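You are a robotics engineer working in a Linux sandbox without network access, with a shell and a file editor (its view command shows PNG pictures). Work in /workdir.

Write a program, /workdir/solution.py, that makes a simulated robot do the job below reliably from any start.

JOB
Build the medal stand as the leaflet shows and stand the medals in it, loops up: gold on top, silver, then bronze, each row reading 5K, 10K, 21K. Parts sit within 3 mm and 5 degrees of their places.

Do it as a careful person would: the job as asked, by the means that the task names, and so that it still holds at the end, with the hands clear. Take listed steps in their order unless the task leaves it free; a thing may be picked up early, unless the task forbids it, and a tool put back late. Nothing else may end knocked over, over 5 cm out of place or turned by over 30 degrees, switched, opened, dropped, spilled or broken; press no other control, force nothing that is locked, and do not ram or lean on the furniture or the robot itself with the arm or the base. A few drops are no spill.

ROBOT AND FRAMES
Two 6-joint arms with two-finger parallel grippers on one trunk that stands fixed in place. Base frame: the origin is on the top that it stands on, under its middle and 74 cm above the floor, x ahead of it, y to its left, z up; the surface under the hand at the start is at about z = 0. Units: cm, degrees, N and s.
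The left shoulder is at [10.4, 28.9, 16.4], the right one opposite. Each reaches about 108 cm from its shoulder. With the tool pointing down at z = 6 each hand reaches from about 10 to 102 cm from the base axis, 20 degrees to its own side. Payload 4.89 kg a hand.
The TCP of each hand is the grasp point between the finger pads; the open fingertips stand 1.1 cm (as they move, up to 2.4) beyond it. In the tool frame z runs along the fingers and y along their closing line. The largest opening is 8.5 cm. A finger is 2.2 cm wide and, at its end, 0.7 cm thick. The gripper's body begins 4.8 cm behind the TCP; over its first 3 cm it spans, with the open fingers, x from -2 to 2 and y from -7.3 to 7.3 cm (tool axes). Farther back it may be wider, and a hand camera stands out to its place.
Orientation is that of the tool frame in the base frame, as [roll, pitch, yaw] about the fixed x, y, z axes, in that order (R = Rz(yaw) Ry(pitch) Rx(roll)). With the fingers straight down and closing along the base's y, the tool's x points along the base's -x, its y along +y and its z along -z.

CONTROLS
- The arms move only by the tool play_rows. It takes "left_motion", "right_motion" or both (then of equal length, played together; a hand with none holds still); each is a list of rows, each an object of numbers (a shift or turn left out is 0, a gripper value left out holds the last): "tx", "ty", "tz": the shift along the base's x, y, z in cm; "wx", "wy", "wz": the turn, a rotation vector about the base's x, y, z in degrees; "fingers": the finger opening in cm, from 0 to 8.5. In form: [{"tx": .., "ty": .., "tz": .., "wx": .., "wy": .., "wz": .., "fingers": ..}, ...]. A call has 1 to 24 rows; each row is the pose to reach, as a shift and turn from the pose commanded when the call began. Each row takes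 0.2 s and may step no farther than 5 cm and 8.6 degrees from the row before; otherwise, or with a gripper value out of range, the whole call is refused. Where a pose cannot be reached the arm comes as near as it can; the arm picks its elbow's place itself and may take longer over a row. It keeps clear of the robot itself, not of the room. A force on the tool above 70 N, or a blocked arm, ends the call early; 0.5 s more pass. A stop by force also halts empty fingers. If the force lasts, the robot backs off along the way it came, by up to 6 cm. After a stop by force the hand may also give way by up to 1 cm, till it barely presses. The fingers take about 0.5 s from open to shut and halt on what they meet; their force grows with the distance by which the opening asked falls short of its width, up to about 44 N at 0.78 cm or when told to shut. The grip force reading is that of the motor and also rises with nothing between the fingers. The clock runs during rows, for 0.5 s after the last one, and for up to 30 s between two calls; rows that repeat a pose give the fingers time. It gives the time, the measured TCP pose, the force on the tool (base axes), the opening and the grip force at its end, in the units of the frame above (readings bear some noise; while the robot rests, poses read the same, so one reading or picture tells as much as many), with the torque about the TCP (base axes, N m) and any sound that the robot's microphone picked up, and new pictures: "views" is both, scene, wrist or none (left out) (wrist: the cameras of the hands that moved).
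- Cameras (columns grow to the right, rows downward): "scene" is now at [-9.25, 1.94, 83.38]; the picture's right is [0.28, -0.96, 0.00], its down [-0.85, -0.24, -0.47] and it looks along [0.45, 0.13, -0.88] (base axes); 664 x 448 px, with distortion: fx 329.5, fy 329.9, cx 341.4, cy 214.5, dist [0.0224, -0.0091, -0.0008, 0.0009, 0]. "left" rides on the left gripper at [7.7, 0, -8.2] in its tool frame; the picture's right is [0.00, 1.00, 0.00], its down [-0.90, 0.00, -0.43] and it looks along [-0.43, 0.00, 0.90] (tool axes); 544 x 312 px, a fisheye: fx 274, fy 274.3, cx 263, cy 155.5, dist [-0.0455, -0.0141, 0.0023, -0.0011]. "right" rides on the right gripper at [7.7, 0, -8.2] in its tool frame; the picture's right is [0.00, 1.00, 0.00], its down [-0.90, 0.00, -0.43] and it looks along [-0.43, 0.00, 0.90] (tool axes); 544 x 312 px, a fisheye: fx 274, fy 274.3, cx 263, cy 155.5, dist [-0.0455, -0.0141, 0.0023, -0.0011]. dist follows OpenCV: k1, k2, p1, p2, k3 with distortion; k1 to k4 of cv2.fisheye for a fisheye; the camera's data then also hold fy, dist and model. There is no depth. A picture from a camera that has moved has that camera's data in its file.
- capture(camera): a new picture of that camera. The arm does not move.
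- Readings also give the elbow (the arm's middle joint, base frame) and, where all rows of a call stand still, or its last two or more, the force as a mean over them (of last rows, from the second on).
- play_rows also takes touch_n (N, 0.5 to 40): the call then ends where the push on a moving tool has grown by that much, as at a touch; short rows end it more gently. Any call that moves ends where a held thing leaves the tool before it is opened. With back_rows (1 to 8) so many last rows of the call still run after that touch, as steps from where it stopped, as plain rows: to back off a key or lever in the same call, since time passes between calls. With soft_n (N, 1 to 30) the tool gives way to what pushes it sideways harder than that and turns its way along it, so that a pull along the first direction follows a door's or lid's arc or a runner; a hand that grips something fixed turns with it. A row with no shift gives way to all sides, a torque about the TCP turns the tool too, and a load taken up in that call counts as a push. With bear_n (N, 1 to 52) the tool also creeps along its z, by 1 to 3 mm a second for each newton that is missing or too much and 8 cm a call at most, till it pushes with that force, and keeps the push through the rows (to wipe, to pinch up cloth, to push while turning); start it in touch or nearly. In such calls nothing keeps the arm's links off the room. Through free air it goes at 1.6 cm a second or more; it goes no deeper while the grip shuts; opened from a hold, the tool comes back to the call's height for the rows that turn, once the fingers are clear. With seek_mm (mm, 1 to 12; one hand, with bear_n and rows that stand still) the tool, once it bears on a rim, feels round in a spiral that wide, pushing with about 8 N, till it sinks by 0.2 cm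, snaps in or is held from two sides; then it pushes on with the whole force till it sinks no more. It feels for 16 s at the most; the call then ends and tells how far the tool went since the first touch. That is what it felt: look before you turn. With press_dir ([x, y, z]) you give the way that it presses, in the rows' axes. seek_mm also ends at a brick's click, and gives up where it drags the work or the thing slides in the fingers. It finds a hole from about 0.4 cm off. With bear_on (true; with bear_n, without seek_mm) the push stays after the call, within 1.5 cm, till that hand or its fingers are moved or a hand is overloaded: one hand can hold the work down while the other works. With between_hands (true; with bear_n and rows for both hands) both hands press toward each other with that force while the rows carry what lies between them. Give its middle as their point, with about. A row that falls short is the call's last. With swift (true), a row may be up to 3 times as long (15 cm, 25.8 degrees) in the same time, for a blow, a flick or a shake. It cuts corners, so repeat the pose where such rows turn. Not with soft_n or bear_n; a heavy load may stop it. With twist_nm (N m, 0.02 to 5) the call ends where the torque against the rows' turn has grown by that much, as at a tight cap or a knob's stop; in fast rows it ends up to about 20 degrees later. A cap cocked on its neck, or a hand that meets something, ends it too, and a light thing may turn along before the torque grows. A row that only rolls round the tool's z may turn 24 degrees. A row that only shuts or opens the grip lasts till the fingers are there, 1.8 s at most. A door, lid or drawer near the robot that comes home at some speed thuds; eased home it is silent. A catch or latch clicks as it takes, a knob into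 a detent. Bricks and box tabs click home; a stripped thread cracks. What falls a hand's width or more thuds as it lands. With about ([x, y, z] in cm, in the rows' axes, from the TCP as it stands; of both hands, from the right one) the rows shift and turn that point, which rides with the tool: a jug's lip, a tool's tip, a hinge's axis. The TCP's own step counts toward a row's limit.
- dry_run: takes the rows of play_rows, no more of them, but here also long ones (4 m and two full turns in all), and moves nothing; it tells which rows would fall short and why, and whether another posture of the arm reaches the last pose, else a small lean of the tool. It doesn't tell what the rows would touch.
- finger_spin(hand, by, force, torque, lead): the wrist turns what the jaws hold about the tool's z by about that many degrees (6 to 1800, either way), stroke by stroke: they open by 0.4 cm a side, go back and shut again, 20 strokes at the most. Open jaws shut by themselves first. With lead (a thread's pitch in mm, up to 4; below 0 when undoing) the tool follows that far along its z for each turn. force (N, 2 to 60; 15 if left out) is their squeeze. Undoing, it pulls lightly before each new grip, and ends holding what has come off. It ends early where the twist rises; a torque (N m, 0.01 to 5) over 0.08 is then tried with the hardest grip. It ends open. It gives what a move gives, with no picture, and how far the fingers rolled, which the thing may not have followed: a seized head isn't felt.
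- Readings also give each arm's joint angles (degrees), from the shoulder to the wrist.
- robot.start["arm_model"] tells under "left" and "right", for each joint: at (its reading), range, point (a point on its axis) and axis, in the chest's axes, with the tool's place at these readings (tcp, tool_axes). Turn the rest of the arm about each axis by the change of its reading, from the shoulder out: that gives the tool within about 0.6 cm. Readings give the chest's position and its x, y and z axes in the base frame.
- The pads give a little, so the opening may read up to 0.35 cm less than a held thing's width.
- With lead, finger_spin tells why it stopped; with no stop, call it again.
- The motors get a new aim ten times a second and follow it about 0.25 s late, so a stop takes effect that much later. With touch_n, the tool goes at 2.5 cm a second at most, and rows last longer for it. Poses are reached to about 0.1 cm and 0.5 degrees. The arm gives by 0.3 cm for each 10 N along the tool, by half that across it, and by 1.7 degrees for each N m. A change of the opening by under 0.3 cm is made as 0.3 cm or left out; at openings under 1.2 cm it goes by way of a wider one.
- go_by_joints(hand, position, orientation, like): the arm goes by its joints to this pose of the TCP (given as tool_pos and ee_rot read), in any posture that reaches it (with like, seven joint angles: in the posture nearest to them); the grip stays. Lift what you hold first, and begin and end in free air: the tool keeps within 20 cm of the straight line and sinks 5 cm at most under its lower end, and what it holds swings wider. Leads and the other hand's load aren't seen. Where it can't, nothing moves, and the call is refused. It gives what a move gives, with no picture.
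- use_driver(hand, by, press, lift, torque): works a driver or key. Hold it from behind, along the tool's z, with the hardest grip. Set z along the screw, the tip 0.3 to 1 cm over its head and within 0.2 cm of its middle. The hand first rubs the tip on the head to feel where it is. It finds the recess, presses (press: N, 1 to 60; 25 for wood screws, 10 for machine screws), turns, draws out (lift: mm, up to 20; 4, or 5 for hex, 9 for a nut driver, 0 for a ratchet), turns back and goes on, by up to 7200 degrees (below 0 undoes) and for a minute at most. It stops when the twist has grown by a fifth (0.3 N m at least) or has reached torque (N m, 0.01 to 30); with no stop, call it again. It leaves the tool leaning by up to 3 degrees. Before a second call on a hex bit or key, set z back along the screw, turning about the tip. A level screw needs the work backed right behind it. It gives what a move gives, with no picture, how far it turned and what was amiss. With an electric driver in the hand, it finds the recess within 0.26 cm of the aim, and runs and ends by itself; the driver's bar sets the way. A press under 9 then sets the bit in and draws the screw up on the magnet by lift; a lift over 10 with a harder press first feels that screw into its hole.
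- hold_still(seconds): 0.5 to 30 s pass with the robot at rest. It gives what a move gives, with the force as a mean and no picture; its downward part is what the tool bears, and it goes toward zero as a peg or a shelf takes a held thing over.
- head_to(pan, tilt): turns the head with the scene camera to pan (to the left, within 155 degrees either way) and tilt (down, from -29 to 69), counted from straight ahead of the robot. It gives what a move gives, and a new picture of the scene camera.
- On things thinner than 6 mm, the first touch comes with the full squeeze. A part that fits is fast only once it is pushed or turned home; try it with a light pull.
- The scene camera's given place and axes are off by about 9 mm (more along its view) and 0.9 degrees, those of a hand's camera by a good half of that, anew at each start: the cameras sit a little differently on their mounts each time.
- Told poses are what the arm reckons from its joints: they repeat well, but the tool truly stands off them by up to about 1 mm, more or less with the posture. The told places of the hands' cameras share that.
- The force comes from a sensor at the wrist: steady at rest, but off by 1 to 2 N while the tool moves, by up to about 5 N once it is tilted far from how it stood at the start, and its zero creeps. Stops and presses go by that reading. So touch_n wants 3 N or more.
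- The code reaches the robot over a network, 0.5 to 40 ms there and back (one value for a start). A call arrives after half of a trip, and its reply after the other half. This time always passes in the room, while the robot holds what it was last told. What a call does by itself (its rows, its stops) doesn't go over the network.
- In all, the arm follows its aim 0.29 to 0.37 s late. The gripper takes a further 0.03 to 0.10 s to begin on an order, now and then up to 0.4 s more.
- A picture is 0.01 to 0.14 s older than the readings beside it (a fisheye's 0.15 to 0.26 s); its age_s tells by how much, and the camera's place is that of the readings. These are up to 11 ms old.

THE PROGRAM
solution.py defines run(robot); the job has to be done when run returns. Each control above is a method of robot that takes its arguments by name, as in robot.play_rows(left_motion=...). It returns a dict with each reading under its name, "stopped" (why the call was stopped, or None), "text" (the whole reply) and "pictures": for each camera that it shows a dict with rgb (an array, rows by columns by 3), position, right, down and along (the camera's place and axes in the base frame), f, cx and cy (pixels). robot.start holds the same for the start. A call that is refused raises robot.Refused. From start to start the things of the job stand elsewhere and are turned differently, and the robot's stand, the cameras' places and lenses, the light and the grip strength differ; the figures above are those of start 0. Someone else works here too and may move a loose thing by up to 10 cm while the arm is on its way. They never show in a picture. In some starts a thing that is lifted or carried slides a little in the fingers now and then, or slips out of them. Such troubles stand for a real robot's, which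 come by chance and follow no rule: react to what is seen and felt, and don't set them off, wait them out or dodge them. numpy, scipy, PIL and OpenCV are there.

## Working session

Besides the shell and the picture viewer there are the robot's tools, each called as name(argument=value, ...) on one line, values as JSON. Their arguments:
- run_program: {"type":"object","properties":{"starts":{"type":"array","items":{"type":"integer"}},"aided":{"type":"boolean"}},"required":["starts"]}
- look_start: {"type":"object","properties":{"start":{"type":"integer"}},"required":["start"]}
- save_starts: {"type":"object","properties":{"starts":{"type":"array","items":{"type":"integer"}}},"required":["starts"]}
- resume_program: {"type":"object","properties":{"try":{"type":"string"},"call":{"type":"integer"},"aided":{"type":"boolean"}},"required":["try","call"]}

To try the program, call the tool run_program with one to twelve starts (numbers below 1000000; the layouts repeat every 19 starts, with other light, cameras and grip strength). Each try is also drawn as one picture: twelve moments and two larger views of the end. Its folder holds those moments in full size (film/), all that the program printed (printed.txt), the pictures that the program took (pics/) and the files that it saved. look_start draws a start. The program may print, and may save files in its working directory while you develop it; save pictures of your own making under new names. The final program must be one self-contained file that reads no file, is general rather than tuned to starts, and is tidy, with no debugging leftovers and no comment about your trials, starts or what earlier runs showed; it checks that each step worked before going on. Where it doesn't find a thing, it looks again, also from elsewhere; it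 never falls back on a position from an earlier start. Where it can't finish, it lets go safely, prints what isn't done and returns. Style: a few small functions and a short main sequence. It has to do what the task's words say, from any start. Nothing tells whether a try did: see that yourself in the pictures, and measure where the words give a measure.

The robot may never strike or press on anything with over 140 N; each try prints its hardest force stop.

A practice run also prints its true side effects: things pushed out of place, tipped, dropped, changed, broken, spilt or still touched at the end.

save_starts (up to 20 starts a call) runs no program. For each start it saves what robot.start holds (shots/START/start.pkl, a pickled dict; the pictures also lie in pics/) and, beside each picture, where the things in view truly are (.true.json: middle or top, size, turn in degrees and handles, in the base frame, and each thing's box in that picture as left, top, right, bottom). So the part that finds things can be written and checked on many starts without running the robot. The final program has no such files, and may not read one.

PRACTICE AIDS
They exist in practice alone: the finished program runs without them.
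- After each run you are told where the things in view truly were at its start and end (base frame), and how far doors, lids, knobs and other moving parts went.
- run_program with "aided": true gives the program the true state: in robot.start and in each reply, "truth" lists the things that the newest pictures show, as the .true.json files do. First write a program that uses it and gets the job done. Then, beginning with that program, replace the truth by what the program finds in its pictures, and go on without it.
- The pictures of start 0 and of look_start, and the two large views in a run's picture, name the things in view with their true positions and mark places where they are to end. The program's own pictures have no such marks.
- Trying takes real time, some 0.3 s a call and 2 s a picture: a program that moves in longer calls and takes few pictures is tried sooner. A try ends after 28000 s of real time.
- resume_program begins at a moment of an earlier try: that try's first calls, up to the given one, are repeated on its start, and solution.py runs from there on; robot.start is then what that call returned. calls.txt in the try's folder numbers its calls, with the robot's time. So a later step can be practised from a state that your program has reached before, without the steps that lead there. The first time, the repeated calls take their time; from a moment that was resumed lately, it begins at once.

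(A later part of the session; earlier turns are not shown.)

```bash
cd /workdir && wc -l src/*.py dev/*.py | tail -80 && cat src/1_shapes.py
```

```text
    55 dev/e11.py
    46 dev/e12.py
    42 dev/e2.py
    29 dev/e3.py
    25 dev/e4.py
    55 dev/e5.py
    25 dev/e6.py
    77 dev/e7.py
    26 dev/e8.py
    23 dev/e9.py
    12 dev/ev.py
    36 dev/kin.py
    52 dev/lib0.py
     6 dev/logs.py
     9 dev/m1.py
   121 dev/meas.py
    15 dev/meas2.py
    21 dev/meas3.py
    90 dev/off.py
    16 dev/ortho_scene.py
    94 dev/p1.py
    22 dev/p2.py
     5 dev/peek.py
    26 dev/plan.py
    31 dev/plan2.py
     8 dev/show.py
    32 dev/sm.py
     6 dev/sub.py
    19 dev/t1.py
    13 dev/t10.py
    14 dev/t11.py
    26 dev/t12.py
    20 dev/t13.py
    26 dev/t14.py
    12 dev/t15.py
    16 dev/t16.py
    24 dev/t17.py
    22 dev/t18.py
    36 dev/t19.py
    16 dev/t2.py
    22 dev/t20.py
    16 dev/t21.py
    20 dev/t22.py
    14 dev/t23.py
    16 dev/t24.py
    21 dev/t25.py
    20 dev/t26.py
    14 dev/t27.py
    20 dev/t28.py
    28 dev/t29.py
    51 dev/t3.py
    21 dev/t30.py
    16 dev/t31.py
    20 dev/t32.py
    27 dev/t33.py
    24 dev/t4.py
    12 dev/t40.py
     6 dev/t41.py
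    14 dev/t42.py
    20 dev/t43.py
     9 dev/t44.py
     8 dev/t45.py
    11 dev/t46.py
    14 dev/t47.py
    34 dev/t48.py
     9 dev/t49.py
    16 dev/t5.py
    14 dev/t50.py
    12 dev/t51.py
     8 dev/t52.py
    15 dev/t53.py
    15 dev/t54.py
    23 dev/t6.py
    22 dev/t7.py
    28 dev/t8.py
    12 dev/t9.py
    19 dev/takes.py
    12 dev/view.py
    42 dev/wrap.py
  3827 total
"""Builds the medal stand as its leaflet shows and stands the medals in it.

Things are found by colour in the hand cameras' pictures and measured by fitting their edges.
Units are cm and degrees; poses are 4 x 4 matrices in the base frame.
"""
import collections
import contextlib
import functools
import itertools

import cv2
import numpy as np
from numpy.linalg import inv, norm
from scipy.ndimage import map_coordinates
from scipy.optimize import linear_sum_assignment
from scipy.spatial.transform import Rotation

X, Y, Z = np.eye(3)
RANDOM = np.random.default_rng(0)


class Trouble(Exception):
    """A step did not work."""


class Astray(Trouble):
    """Something is not where it was thought to be."""


class Slipped(Trouble):
    """A part has left the fingers."""


# ---------------------------------------------------------------- poses

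def pose(shift=(0, 0, 0), turn=(0, 0, 0)):
    """The pose with this shift and this rotation vector."""
    T = np.eye(4)
    T[:3, :3], T[:3, 3] = cv2.Rodrigues(np.radians(np.asarray(turn, float)))[0], shift
    return T


def flat(x, y, z=0.0, yaw=0.0):
    return pose((x, y, z), yaw * Z)


def raised(T, height):
    return pose(height * Z) @ T


def apply(T, points):
    return np.asarray(points) @ T[:3, :3].T + T[:3, 3]


def turn_of(T):
    return Rotation.from_matrix(T[:3, :3]).as_rotvec(degrees=True)


def yaw_of(T):
    return np.degrees(np.arctan2(T[1, 0], T[0, 0]))


def line(A, B, step=3.5, angle=7.5):
    """Evenly spaced poses from A (left out) to B."""
    shift, turn = B[:3, 3] - A[:3, 3], turn_of(inv(A) @ B)
    count = max(1, int(np.ceil(max(norm(shift) / step, norm(turn) / angle))))
    return [pose(shift * t) @ A @ pose(turn=turn * t) for t in np.arange(1, count + 1) / count]


DOWN = pose(turn=180 * Y)


# ---------------------------------------------------------------- the kit

def edge_points(a, b, face, other_face, spacing, is_slot=False):
    """Points along an edge: place, direction, both faces' normals (as long as the face is wide), slot flag."""
    count = max(1, int(norm(b - a) / spacing))
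    return [[*(a + (b - a) * (i + 0.5) / count), *((b - a) / norm(b - a)), *face, *other_face, is_slot] for i in range(count)]


class Shape:
    """An outline in x and z (anticlockwise) drawn out along y, with slots (x, y, length, width, z) in its top.

    Boxes (x0, x1, z1) from the foot up stand for its bulk. Patches (colour, x, y, length, width, z, weight) tell how it
    looks from above. Holds (x, z, angle) are fingertip places on its faces, pinches (x, z, angle, width) on its rim.
    """

    def __init__(self, outline, thickness, boxes=None, slots=(), patches=(), colour=None, holds=(), pinches=()):
        corners = np.array([(x, 0, z) for x, z in outline], float)
        self.corners, self.thickness, self.patches, self.colour = corners, thickness, patches, colour
        self.holds, self.pinches = holds, pinches
        self.length, self.height = np.ptp(corners[:, 0]), corners[:, 2].max()
        boxes = boxes or [(corners[:, 0].min(), corners[:, 0].max(), self.height)]
        self.boxes = [(flat((x0 + x1) / 2, 0, z1 / 2), np.array([x1 - x0, thickness, z1]) / 2) for x0, x1, z1 in boxes]
        edges, half, spacing = [], Y * thickness / 2, min(0.5, thickness / 2)
        for before, a, b in zip(np.roll(corners, 1, 0), corners, np.roll(corners, -1, 0)):
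            wall, last_wall = np.cross(Y, b - a), np.cross(Y, a - before)
            for s in (-1, 1):
                edges += edge_points(a + s * half, b + s * half, 2 * s * Y, wall / norm(wall) * thickness, spacing)
            if np.cross(wall, last_wall)[1] > 0.45 * norm(wall) * norm(last_wall):
                edges += edge_points(a - half, a + half, wall, last_wall, spacing)
        for (x, y, length, width, z), s in itertools.product(slots, (-1, 1)):
            middle, along, across = np.array([x, y, z]), X * length / 2, Y * width / 2
            edges += edge_points(middle + s * across - along, middle + s * across + along, Z, -0.01 * s * Y, 0.5, True)
            edges += edge_points(middle + s * along - across, middle + s * along + across, Z, -0.01 * s * X, 0.25, True)
        self.edges = np.array(edges)


def oblong(length, height):
    return [(-length / 2, 0), (length / 2, 0), (length / 2, height), (-length / 2, height)]


def skyline(steps):
    """The outline and the boxes of a row of blocks (x0, x1, height), given from right to left."""
    top = [corner for x0, x1, z in steps for corner in ((x1, z), (x0, z))]
    return dict(outline=[(steps[-1][0], 0), (steps[0][1], 0)] + top, boxes=steps)


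def framed(colour, length, width, z, x=0, y=0):
    """Patches for an oblong of a colour that has other colours round it."""
    return [(colour, x, y, length, width, z, 1), (colour, x, y, length + 3, width + 3, z, -0.9)]


def arc(x, z, radius, angles):
    return [(x + radius * np.cos(a), z + radius * np.sin(a)) for a in np.radians(angles)]


def medal(right_half, top, pinches):
    """A medal from the right half of its outline, bottom to top, with its loop."""
    right_half = list(right_half) + [(1, top), (1, top + 0.7)]
    right_half = [p for p, q in zip(right_half, [(0, -1)] + right_half) if norm(np.subtract(p, q)) > 0.05]
    holds = [(0, top - 1.9, 0)] + [(*arc(0, top / 2, 1.3, [90 - angle])[0], angle) for angle in (0, -70, 70, -125, 125, 180)]
    return Shape(right_half + [(-x, z) for x, z in right_half[::-1]], 0.4, holds=holds,
                 pinches=[(0, top / 2, angle, width) for angle, width in pinches] + [(0, top / 2 + 0.35, 90, top + 0.7)])


BASE = Shape(oblong(29, 2), 20, slots=[(-11, 1.5, 1.35, 15.15, 2), (11, 1.5, 1.35, 15.15, 2), (0, -8.5, 11.15, 0.55, 2)],
             patches=framed('walnut', 29, 20, 2))
SIDE = Shape(thickness=1.2, colour='teak', holds=[(2.5, 5.2, 0), (4, 6.5, 0), (5, 2.5, 90), (0, 2.5, 180)],
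             pinches=[(0, 3.2, 90, 6.4), (-5, 1.7, 90, 3.4)], **skyline([
    block for x, z in ((5, 10.1), (0, 7.1), (-5, 4.1))
    for block in ((x + 1.375, x + 2.5, z), (x - 1.375, x + 1.375, z - 0.7), (x - 2.5, x - 1.375, z))]))
RAIL = Shape([(-13, 0), (-11.675, 0), (-11.675, 0.7), (-10.325, 0.7), (-10.325, 0), (10.325, 0), (10.325, 0.7),
              (11.675, 0.7), (11.675, 0), (13, 0), (13, 2.8), (-13, 2.8)], 2.6,
             slots=[(x, 0, 4.85, 0.55, 2.8) for x in (-6.4, 0, 6.4)], patches=framed('oak', 26, 2.6, 2.8), colour='oak',
             holds=[(x, z, angle) for z, angle in ((1, 0), (1.8, 180)) for x in (0, -3.2, 3.2)],
             pinches=[(x, 1.4, 90, 2.8) for x in (-3.2, 3.2, -7, 7)])
PLATE = Shape(oblong(11, 3.4), 0.4, colour='green', holds=[(x, 1.7, angle) for angle in (0, 180) for x in (0, -2.5, 2.5)],
              pinches=[(x, 1.7, 90, 3.4) for x in (-2.5, 2.5, -4, 4, 0)])
MEDALS = {'5K': medal(arc(0, 2.5, 2.5, np.linspace(-84, 66.4, 13)), 4.98, [(angle, 5) for angle in range(-30, 31, 15)]),
          '10K': medal([(1.4, 0), (2.8, 2.425), (1.4, 4.85)], 4.85, [(-30, 4.85), (30, 4.85), (0, 5.6)]),
          '21K': medal(arc(1.5, 0.8, 0.8, [-90, -68, -45, -22, 0]) + arc(1.5, 3.8, 0.8, [0, 22, 45, 68, 90]), 4.6, [(0, 4.6)])}
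SIDE_RACK = Shape(oblong(17, 2), 9.8, slots=[(0, y, 15.2, 1.4, 2) for y in (-2.5, 2.5)],
                  patches=framed('grey', 17, 9.8, 2) + [patch for x, y in itertools.product((0, 2.5, 5), (-2.5, 2.5))
                                                        for patch in framed('teak', 15 - 2 * x, 1.2, 4.2 + 1.2 * x, x, y)])
ROWS, COLUMNS = (-2.5, 2.5, 7.5), (-6.4, 0, 6.4)
MEDAL_RACK = Shape(thickness=20, **skyline([
    (8.7, 10, 0.6), (6.3, 8.7, 2.13), (3.7, 6.3, 0.6), (1.3, 3.7, 2.13), (-1.3, 1.3, 0.6), (-3.7, -1.3, 2.13),
    (-6.3, -3.7, 0.6), (-8.7, -6.3, 1.8), (-10, -8.7, 0.6)]),
    slots=[(-7.5, 0, 0.6, 11.2, 1.8)] + [(x, y, 0.6, 4.85, 2.13) for x in ROWS for y in COLUMNS],
    patches=framed('grey', 20, 20, 2))
LEAFLET = Shape(thickness=42, **skyline([(x, x + 2 if x < 12 else 20, min(26.5, (x + 2) * 1.88)) for x in range(12, -1, -2)]),
                patches=[('print', 0.47 * up, y, 2.4, width, 0.88 * up, weight) for y, up, width, weight in (
                    (13.5, 22, 8, 1), (5.5, 22, 2, -0.5), (21, 22, 2, -0.5), (-13.7, 22, 8, 0.3), (0, 4.6, 8, 1),
                    (-13.7, 4.6, 11, 1), (-6.5, 4.6, 1.5, -1), (7, 4.6, 3, -1), (-21.5, 4.6, 2, -1))])


class Thing:
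    """A shape somewhere: on the table, on a holder (a thing or an arm) with which it moves, or fallen anyhow."""

    def __init__(self, name, shape, place, holder=None):
        self.name, self.shape, self.place, self.holder = name, shape, place, holder
        self.fallen = self.waits = False
        self.home = holder and Seat(holder, place, holder.shape.height - place[2, 3])

    @property
    def T(self):
        return self.holder.T @ self.place if self.holder else self.place

    def put(self, T, holder):
        self.place, self.holder = inv(holder.T) @ T if holder else T, holder

    def lose(self):
        self.place, self.holder, self.fallen = self.T, None, True

    @property
    def root(self):
        return self.holder.root if isinstance(self.holder, Thing) else self

    @property
    def middle(self):
        return apply(self.T, self.shape.height / 2 * Z)

    def rests_on(self, other):
        if isinstance(self.holder, Thing):
            return self is other or self.holder.rests_on(other)
        return other is not None and other in (self, self.holder)

    def boxes(self, margin=0.0):
        T = self.T
        return [(T @ middle, half + margin) for middle, half in self.shape.boxes]


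class Seat:
    """A place for a part on a holder (or on the table), how deep it goes in there, and the ways round that will do."""

    def __init__(self, holder, place, depth=0.0, yaws=(0, 180)):
        self.holder, self.place, self.depth, self.yaws = holder, place, depth, yaws

    def at(self, yaw):
        return (self.holder.T if self.holder else np.eye(4)) @ self.place @ flat(0, 0, 0, yaw)


UNSEEN = flat(0, 0, -100)


class Kit:
    """The things of the job, with the parts in their racks; where they are on the table has yet to be seen."""

    def __init__(self):
        self.base = Thing('base', BASE, UNSEEN)
        self.rails = [Thing('rail', RAIL, UNSEEN) for _ in range(3)]
        self.side_rack, self.medal_rack = Thing('side rack', SIDE_RACK, UNSEEN), Thing('medal rack', MEDAL_RACK, UNSEEN)
        self.sides = [Thing('side', SIDE, flat(0, y, 1), self.side_rack) for y in (2.5, -2.5)]
        self.plate = Thing('title plate', PLATE, flat(-7.5, 0, 0.6, -90), self.medal_rack)
        self.medals = [Thing('medal', MEDALS['5K'], flat(x, y, 0.6, -90), self.medal_rack) for x in ROWS for y in COLUMNS]
        self.all = [self.base, self.side_rack, self.medal_rack, self.plate, *self.rails, *self.sides, *self.medals]
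```

```bash
cd /workdir && cat src/2_arm.py src/3_sight.py
```

```text
# ---------------------------------------------------------------- the arms

UPPER_ARM, FOREARM, SIDEWAYS, WRIST, TOOL = 42.5, 39.2, 13.4, 10.0, 24.2
JOINT_LOW, JOINT_HIGH = np.array([-165, -85, 14, -80, -70, -171]), np.array([165, 100, 157, 80, 70, 171])
CAMERA = pose((7.7, 0, -8.2), -25.5 * Y) @ flat(0, 0, 0, 90)
PARKED = np.array([0, -26, 73, 0, 0, 0])
HAND_BALLS = np.array([(0, s * y, z, r) for s in (-1, 1) for y, z, r in ((3.3, -2.7, 0.8), (4.6, -4.6, 0.8), (5.7, -6.4, 0.9),
                                                                        (1.6, -5, 2))]
                      + [(0, 0, -8.7, 3.8), (0, 0, -13, 3.8), (0, 0, -18, 4), (0, 0, -28, 4.2), (5, 0, -10, 1.5), (8.2, 0, -9, 2.5)])
MAST_BALLS = np.array([(0, 0, 2, 5)] + [(x, 0, 10, 3) for x in (-6, -2, 1, 4)]
                      + [(-1 - z / 9, 0, 11 + z, 2.6) for z in range(3, 66, 4)] + [(-9, 0, 83, 9)])
NOTHING = np.zeros((0, 4))


def balls_along(a, b, radius, count):
    return np.c_[np.linspace(a, b, count), np.full(count, radius)]


def moved_balls(T, balls):
    return np.c_[apply(T, balls[:, :3]), balls[:, 3]]


def ball_gap(these, those):
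    return (norm(these[:, None, :3] - those[None, :, :3], axis=2) - these[:, 3:] - those[:, 3]).min()


def box_gap(balls, boxes):
    """The least distance between any of the balls and any of the boxes."""
    if not boxes:
        return np.inf
    T, half = map(np.array, zip(*boxes))
    local = (balls[None, :, :3] - T[:, None, :3, 3]) @ T[:, :3, :3]
    return (norm(np.maximum(np.abs(local) - half[:, None], 0), axis=2) - balls[:, 3]).min()


def fingertips(opening):
    """How far the fingertips stand beyond the TCP."""
    return 1.1 + np.sqrt(5.75 ** 2 - (opening / 2 - 0.57) ** 2) - 4.4


def finger_balls(opening):
    """Balls, in the tool's frame, that fill the fingers at this opening."""
    spots = [(x, 0.35, 0.35) for x in (-0.75, 0, 0.75)] + [(x, back, 0.6) for x in (-0.5, 0.5) for back in (1.3, 2.2, 3.1)]
    return np.array([(x, s * (opening / 2 + r), fingertips(opening) - back, r) for x, back, r in spots + [(0, 4.8, 1.5)] for s in (-1, 1)])


def link_balls(opening):
    """Balls for the corners of the fingers' links, which swing out as the hand opens."""
    spots = ((0.8, opening / 2 + 2.2, 4.8), (0.5, opening / 4 + 4.3, 6.8))
    return np.array([(a * x, b * y, fingertips(opening) - back, 0.9) for x, y, back in spots for a in (-1, 1) for b in (-1, 1)])


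class Arm:
    """One arm: its readings, its kinematics and its moves."""

    def __init__(self, robot, name):
        self.robot, self.name, self.inward = robot, name, 1 if name == 'right' else -1
        self.foot = np.add(robot.start['arm_model'][name]['point'][0], robot.start['chest position'])
        self.mount, self.gripped, self.parked = np.eye(4), 0, NOTHING
        self.read(robot.start)

    def read(self, reply):
        self.T = pose(reply[self.name + '_tool_pos'])
        self.T[:3, :3] = Rotation.from_euler('xyz', reply[self.name + '_ee_rot'], degrees=True).as_matrix()
        self.width = reply[self.name + '_width']

    def joints(self, T):
        """Heading, lean, elbow and the three wrist angles for a tool pose; not a number where there are none."""
        reach = T[:3, 3] - TOOL * T[:3, 2] - self.foot
        with np.errstate(invalid='ignore'):
            heading = np.arctan2(reach[1], reach[0]) - self.inward * np.arcsin(SIDEWAYS / norm(reach[:2]))
            out, left = np.array([np.cos(heading), np.sin(heading), 0]), np.array([-np.sin(heading), np.cos(heading), 0])
            link = np.cross(T[:3, 2], left)
            link /= norm(link)
            r, h = (reach - WRIST * link) @ out, reach[2] - WRIST * link[2]
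            elbow = np.arccos((r * r + h * h - UPPER_ARM ** 2 - FOREARM ** 2) / (2 * UPPER_ARM * FOREARM))
        lean = np.arctan2(r, h) - np.arctan2(FOREARM * np.sin(elbow), UPPER_ARM + FOREARM * np.cos(elbow))
        return np.degrees([heading, lean, elbow, np.arctan2(link[2], link @ out), np.arcsin(T[:3, 2] @ left),
                           np.arctan2(-T[:3, 1] @ link, -T[:3, 0] @ link)])

    def body(self, q):
        """The tool pose at these joint angles, and balls that fill the trunk end, the forearm and the hand."""
        swing = flat(*self.foot, q[0])
        inward = self.inward * swing[:3, 1]
        shoulder, bulge = self.foot + 13.8 * inward, self.foot + 13.3 * inward - 1.5 * Z
        elbow = shoulder + UPPER_ARM * (swing @ pose(turn=q[1] * Y))[:3, 2]
        wrist = elbow - 13.1 * inward + FOREARM * (swing @ pose(turn=(q[1] + q[2]) * Y))[:3, 2]
        link = swing @ pose(turn=-q[3] * Y)
        T = link @ pose(turn=q[4] * X) @ pose(turn=q[5] * Z) @ DOWN
        knuckle = wrist + 12.7 * inward + WRIST * link[:3, 0]
        T[:3, 3] = knuckle + TOOL * T[:3, 2]
        near = np.r_[balls_along(self.foot - 13 * Z, self.foot, 6.5, 4), balls_along(self.foot, self.foot + 15.8 * inward, 6, 5),
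                     balls_along(bulge - swing[:3, 0], bulge + swing[:3, 0], 7.4, 2),
                     balls_along(shoulder, elbow, 5.2, 11), balls_along(elbow, elbow - 13.1 * inward, 6, 3)]
        fore = np.r_[balls_along(elbow - 13.1 * inward, wrist, 4.2, 9), balls_along(wrist, wrist + 12.7 * inward, 4.2, 3)]
        return T, near, fore, np.r_[balls_along(knuckle - 15 * link[:3, 0], knuckle, 4.2, 4), moved_balls(T, HAND_BALLS)]

    def balls(self):
        return np.vstack(self.body(self.joints(self.T))[1:])

    def finger_boxes(self):
        """Boxes round the pads and their links, as they stand now."""
        tip, y = fingertips(self.width), self.width / 2
        parts = ((1.1, y + 0.6, 0.6, tip - 1.9, 1.9), (1.5, y + 1.7, 1.7, tip - 5, 1.4), (2, 0, 7.3, tip - 9, 3))
        return [(self.T @ flat(0, s * middle, z), np.array([half_x, half_y, half_z]) + 0.08)
                for half_x, middle, half_y, z, half_z in parts for s in (-1, 1)]

    def rows(self, poses):
        """The poses as shifts and turns from where the tool is."""
        rows, last = [], np.zeros(3)
        for T in poses:
            turn = turn_of(T @ inv(self.T))
            last = min(turn, turn * (1 - 360 / max(norm(turn), 1e-9)), key=lambda w: norm(w - last))
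            rows.append(dict(zip(('tx', 'ty', 'tz', 'wx', 'wy', 'wz'), map(float, [*(T[:3, 3] - self.T[:3, 3]), *last]))))
        return rows

    def can_play(self, poses):
        return 'short' not in self.robot.dry_run(**{self.name + '_motion': self.rows(poses)})['text']

    def play(self, poses, fingers=None, **options):
        """Moves through closely spaced poses; tells why it stopped early, if it did."""
        while poses:
            poses = line(self.T, poses[0], 4.8, 8.3) + poses[1:]
            rows, poses = self.rows(poses[:20]), poses[20:]
            if fingers is not None:
                rows = [dict(row, fingers=fingers) for row in rows]
            reply = self.robot.play_rows(**{self.name + '_motion': rows}, **options)
            self.read(reply)
            if self.width < self.gripped - 0.3 or self.gripped and 'left the tool' in (reply['stopped'] or ''):
                raise Slipped('it slipped out of the fingers')
            if reply['stopped']:
                return reply['stopped']

    def move(self, T, fingers=None, step=3.5, rest=2, **options):
        """Moves straight to a pose and rests there for some rows."""
        return self.play(line(self.T, T, step) + [T] * rest, fingers, **options)


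# ---------------------------------------------------------------- seeing

GRID = 0.6
TABLE = np.stack(np.meshgrid(np.arange(-8, 80, GRID), np.arange(-75, 90, GRID), indexing='ij'), -1)


def flat_grid(z):
    return np.c_[TABLE.reshape(-1, 2), np.full(TABLE[..., 0].size, z)]


def behind_boxes(points, eye, boxes):
    """Which points are hidden from the eye by any of the boxes."""
    hidden = np.zeros(len(points), bool)
    for T, half in boxes:
        start, ray = (points - T[:3, 3]) @ T[:3, :3], (eye - points) @ T[:3, :3] + 1e-9
        a, b = (-half - start) / ray, (half - start) / ray
        enter, leave = np.minimum(a, b).max(1), np.maximum(a, b).min(1)
        hidden |= (leave > np.maximum(enter, 0)) & (enter < 1)
    return hidden


def behind_balls(points, eye, balls):
    ray, offset = points - eye, balls[:, :3] - eye
    far = norm(ray, axis=1, keepdims=True)
    along = np.clip(ray / far @ offset.T, 0, far)
    return ((offset ** 2).sum(1) - along ** 2 < balls[:, 3] ** 2).any(1)


class Shot:
    """A picture of a hand camera, and what of the robot may stand in its way."""

    def __init__(self, picture, arm, other_arm):
        self.lens, self.arm, self.tool, self.width = picture, arm, arm.T, arm.width
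        self.image = cv2.GaussianBlur(picture['rgb'].astype(np.float32), (0, 0), 0.6)
        told = pose(picture['position'])
        told[:3, :3] = Rotation.from_matrix(np.array([picture[k] for k in ('right', 'down', 'along')]).T).as_matrix()
        self.on_tool = inv(arm.T) @ told
        self.hands = arm.finger_boxes() + other_arm.finger_boxes()
        self.robot = np.r_[arm.body(arm.joints(arm.T))[1], other_arm.balls(), MAST_BALLS]

    @property
    def T(self):
        return self.tool @ self.arm.mount @ self.on_tool

    def bent(self, angle):
        return angle * np.polyval([*self.lens['dist'][3::-1], 1], angle ** 2)

    def project(self, points):
        local = apply(inv(self.T), points)
        radius = norm(local[:, :2], axis=1) + 1e-9
        bent = self.bent(np.minimum(np.arctan2(radius, local[:, 2]), 1.3)) / radius
        return local[:, :2] * bent[:, None] * (self.lens['f'], self.lens['fy']) + (self.lens['cx'], self.lens['cy'])

    def sees(self, points, boxes=()):
        """Which points lie in the picture with neither the robot nor a box in front."""
        pixel, eye = self.project(points), self.T[:3, 3]
        seen = ((pixel > 6) & (pixel < np.array(self.image.shape[1::-1]) - 7)).all(1)
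        seen &= norm(pixel - (self.lens['cx'], self.lens['cy']), axis=1) < 0.9 * self.lens['f']
        seen[seen] = ~behind_balls(points[seen], eye, self.robot)
        seen[seen] = ~behind_boxes(points[seen], eye, self.hands + list(boxes))
        return seen

    def colours(self, points):
        pixel = self.project(points).T[::-1]
        return np.transpose([map_coordinates(self.image[..., i], pixel, order=1, mode='nearest') for i in range(3)]) + 1

    def white(self):
        table = flat_grid(0)[::17]
        table = self.colours(table[self.sees(table) & (norm(table[:, :2] - (35, 0), axis=1) < 65)])
        return np.median(table[table.sum(1) >= np.median(table.sum(1))], 0) if len(table) else 150

    def tints(self, points):
        """Brightness, red over green and green over blue at these points, as logarithms and against the table's."""
        r, g, b = np.log(self.colours(points) / self.white).T
        return np.c_[(r + g + b) / 3, r - g, g - b]

    def ink(self):
        """A picture of the thin dark lines alone."""
        brush = cv2.getStructuringElement(cv2.MORPH_ELLIPSE, (9, 9))
        return np.minimum(cv2.morphologyEx(np.log(self.image.sum(2) + 30), cv2.MORPH_BLACKHAT, brush), 0.6)

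    def green(self):
        """A picture of what is green alone."""
        r, g, b = np.moveaxis(np.log(self.image / self.white + 0.03), 2, 0)
        return np.float32(np.clip(np.minimum(g - r + 0.06, g - b) / 0.22, 0, 1))

    def toward(self, pixel):
        """The camera's pose, turned to look along the ray of a pixel."""
        offset, angles = np.subtract(pixel, (self.lens['cx'], self.lens['cy'])) / self.lens['f'], np.linspace(0, 1.3, 50)
        angle = np.interp(norm(offset), self.bent(angles), angles)
        return self.T @ pose(turn=np.cross(Z, [*offset, 0]) * np.degrees(angle) / (norm(offset) + 1e-9))

    def edges_of(self, thing, things):
        """Which edge points of a thing should show clearly."""
        edges = placed_edges(thing, slice(None))
        ray = self.T[:3, 3] - edges[:, :3]
        far = norm(ray, axis=1)
        steep = norm(np.cross(ray, edges[:, 3:6]), axis=1) / far
        narrow, wide = np.sort([(ray * edges[:, i:i + 3]).sum(1) for i in (6, 9)], 0) * self.lens['f'] / (far ** 2 * steep + 1e-6)
        clear = (wide > 2.5) & ((narrow < 0.6) | (narrow > 2.5)) & (steep > 0.4) & (edges[:, 2] > 0.15)
        boxes = [box for other in things if other is not thing for box in other.boxes(0.15)]
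        if len(thing.shape.boxes) > 1:
            boxes += thing.boxes(-0.02)
        clear[clear] = self.sees(edges[clear, :3], boxes)
        return clear

    def find_edges(self, edges, reach):
        """For each edge point: how many pixels off the picture's edge lies, its contrast, and pixels per cm of shift."""
        points = edges[:, :3]
        pixel = self.project(points)
        slopes = np.stack([self.project(points + 0.01 * axis) - pixel for axis in (X, Y, Z)], 2) / 0.01
        along = np.einsum('nij,nj->ni', slopes, edges[:, 3:6])
        along /= norm(along, axis=1, keepdims=True)
        across = along[:, ::-1] * (1, -1)
        slope = np.einsum('ni,nij->nj', across, slopes)
        offsets = np.arange(-reach - 1, reach + 1.1, 0.25)
        grid = pixel[:, None] + offsets[:, None] * across[:, None]
        profile = sum(cv2.remap(self.image, np.float32(grid + s * along[:, None]), None, cv2.INTER_CUBIC,
                                borderMode=cv2.BORDER_REPLICATE) for s in (-1, 0, 1)) / 3
        change = (profile[:, 4:] - profile[:, :-4]) / (profile.mean((1, 2), keepdims=True) + 20)
        contrast, offsets = norm(change, axis=2), offsets[3:-3]
        left, middle, right = contrast[:, :-2], contrast[:, 1:-1], contrast[:, 2:]
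        brighter_inside = change.sum(2)[:, 1:-1] * ((slope * edges[:, 9:12]).sum(1) * edges[:, 12])[:, None] > 0
        score = np.where((middle >= left) & (middle > right) & ~brighter_inside, middle * np.exp(-(offsets / reach) ** 2), 0)
        best = np.arange(len(points)), score.argmax(1)
        fine = 0.125 * (left - right)[best] / np.minimum((left - 2 * middle + right)[best], -1e-6)
        return offsets[best[1]] + np.clip(fine, -0.2, 0.2), middle[best] * (score[best] > 0), slope


def twist_slopes(T, points, slope):
    """How far the points move across their edges, in pixels, per cm and per degree that the frame T moves."""
    return np.c_[slope @ T[:3, :3], np.radians(np.cross(points - T[:3, 3], slope) @ T[:3, :3])]


ON_TABLE = (3, 3, 0.04, 0.08, 0.08, 8)
FIXED, MOUNT = (1e-4,) * 6, (0.6, 0.003, 0.6, 0.6, 0.6, 0.6)
FAINT = 0.04


def placed_edges(thing, chosen):
    T, own = thing.T, thing.shape.edges[chosen]
    return np.c_[apply(T, own[:, :3]), (own[:, 3:12].reshape(-1, 3) @ T[:3, :3].T).reshape(-1, 9), own[:, 12]]


def fit(thing, shots, things, leeway=ON_TABLE, reach=6, mount_leeway=FIXED):
    """Moves a thing, with what rests on it, till its edges lie on those in the shots.

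    The leeways say how far it, and the camera on its mount, may be off in their own axes. Returns the share of
    edge points that match, along the thing or across it, whichever is less.
    """
    group = [t for t in things if t.rests_on(thing)]
    stiffness, total = 1 / np.r_[leeway, mount_leeway] ** 2, np.zeros(12)
    for turn, window in enumerate([reach, reach] + [r for r in (10, 7, 5, 3) if r < reach] + [2, 2]):
        if turn % 2 == 0 and window > 2 or turn == 0:
            chosen = [[shot.edges_of(t, things) for t in group] for shot in shots]
        found = []
        for shot, picks in zip(shots, chosen):
            edges = np.vstack([placed_edges(t, pick) for t, pick in zip(group, picks)])
            if len(edges):
                offset, contrast, slope = shot.find_edges(edges, window)
                found.append(np.c_[twist_slopes(thing.T, edges[:, :3], slope), -twist_slopes(shot.tool, edges[:, :3], slope),
                                   offset, contrast, np.abs(edges[:, 3:6] @ thing.T[:3, 0])])
        if not found:
            return 0.0
        found = np.vstack(found)
        slopes, (offset, contrast, lengthwise), step = found[:, :12], found[:, 12:].T, np.zeros(12)
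        for _ in range(6):
            weight = (contrast > FAINT) * np.minimum(contrast / 0.2, 1) / (1 + ((offset - slopes @ step) / (window / 4)) ** 2)
            step = np.linalg.solve(slopes.T * weight @ slopes + np.diag(stiffness), slopes.T * weight @ offset - stiffness * total)
        total += step
        thing.place = thing.place @ pose(step[:3], step[3:6])
        shots[0].arm.mount = pose(step[6:9], step[9:]) @ shots[0].arm.mount
    match = (contrast > FAINT) & (np.abs(offset - slopes @ step) < 1)
    return min(match[part].sum() / (part.sum() + 2) for part in (lengthwise > 0.7, lengthwise <= 0.7))
```

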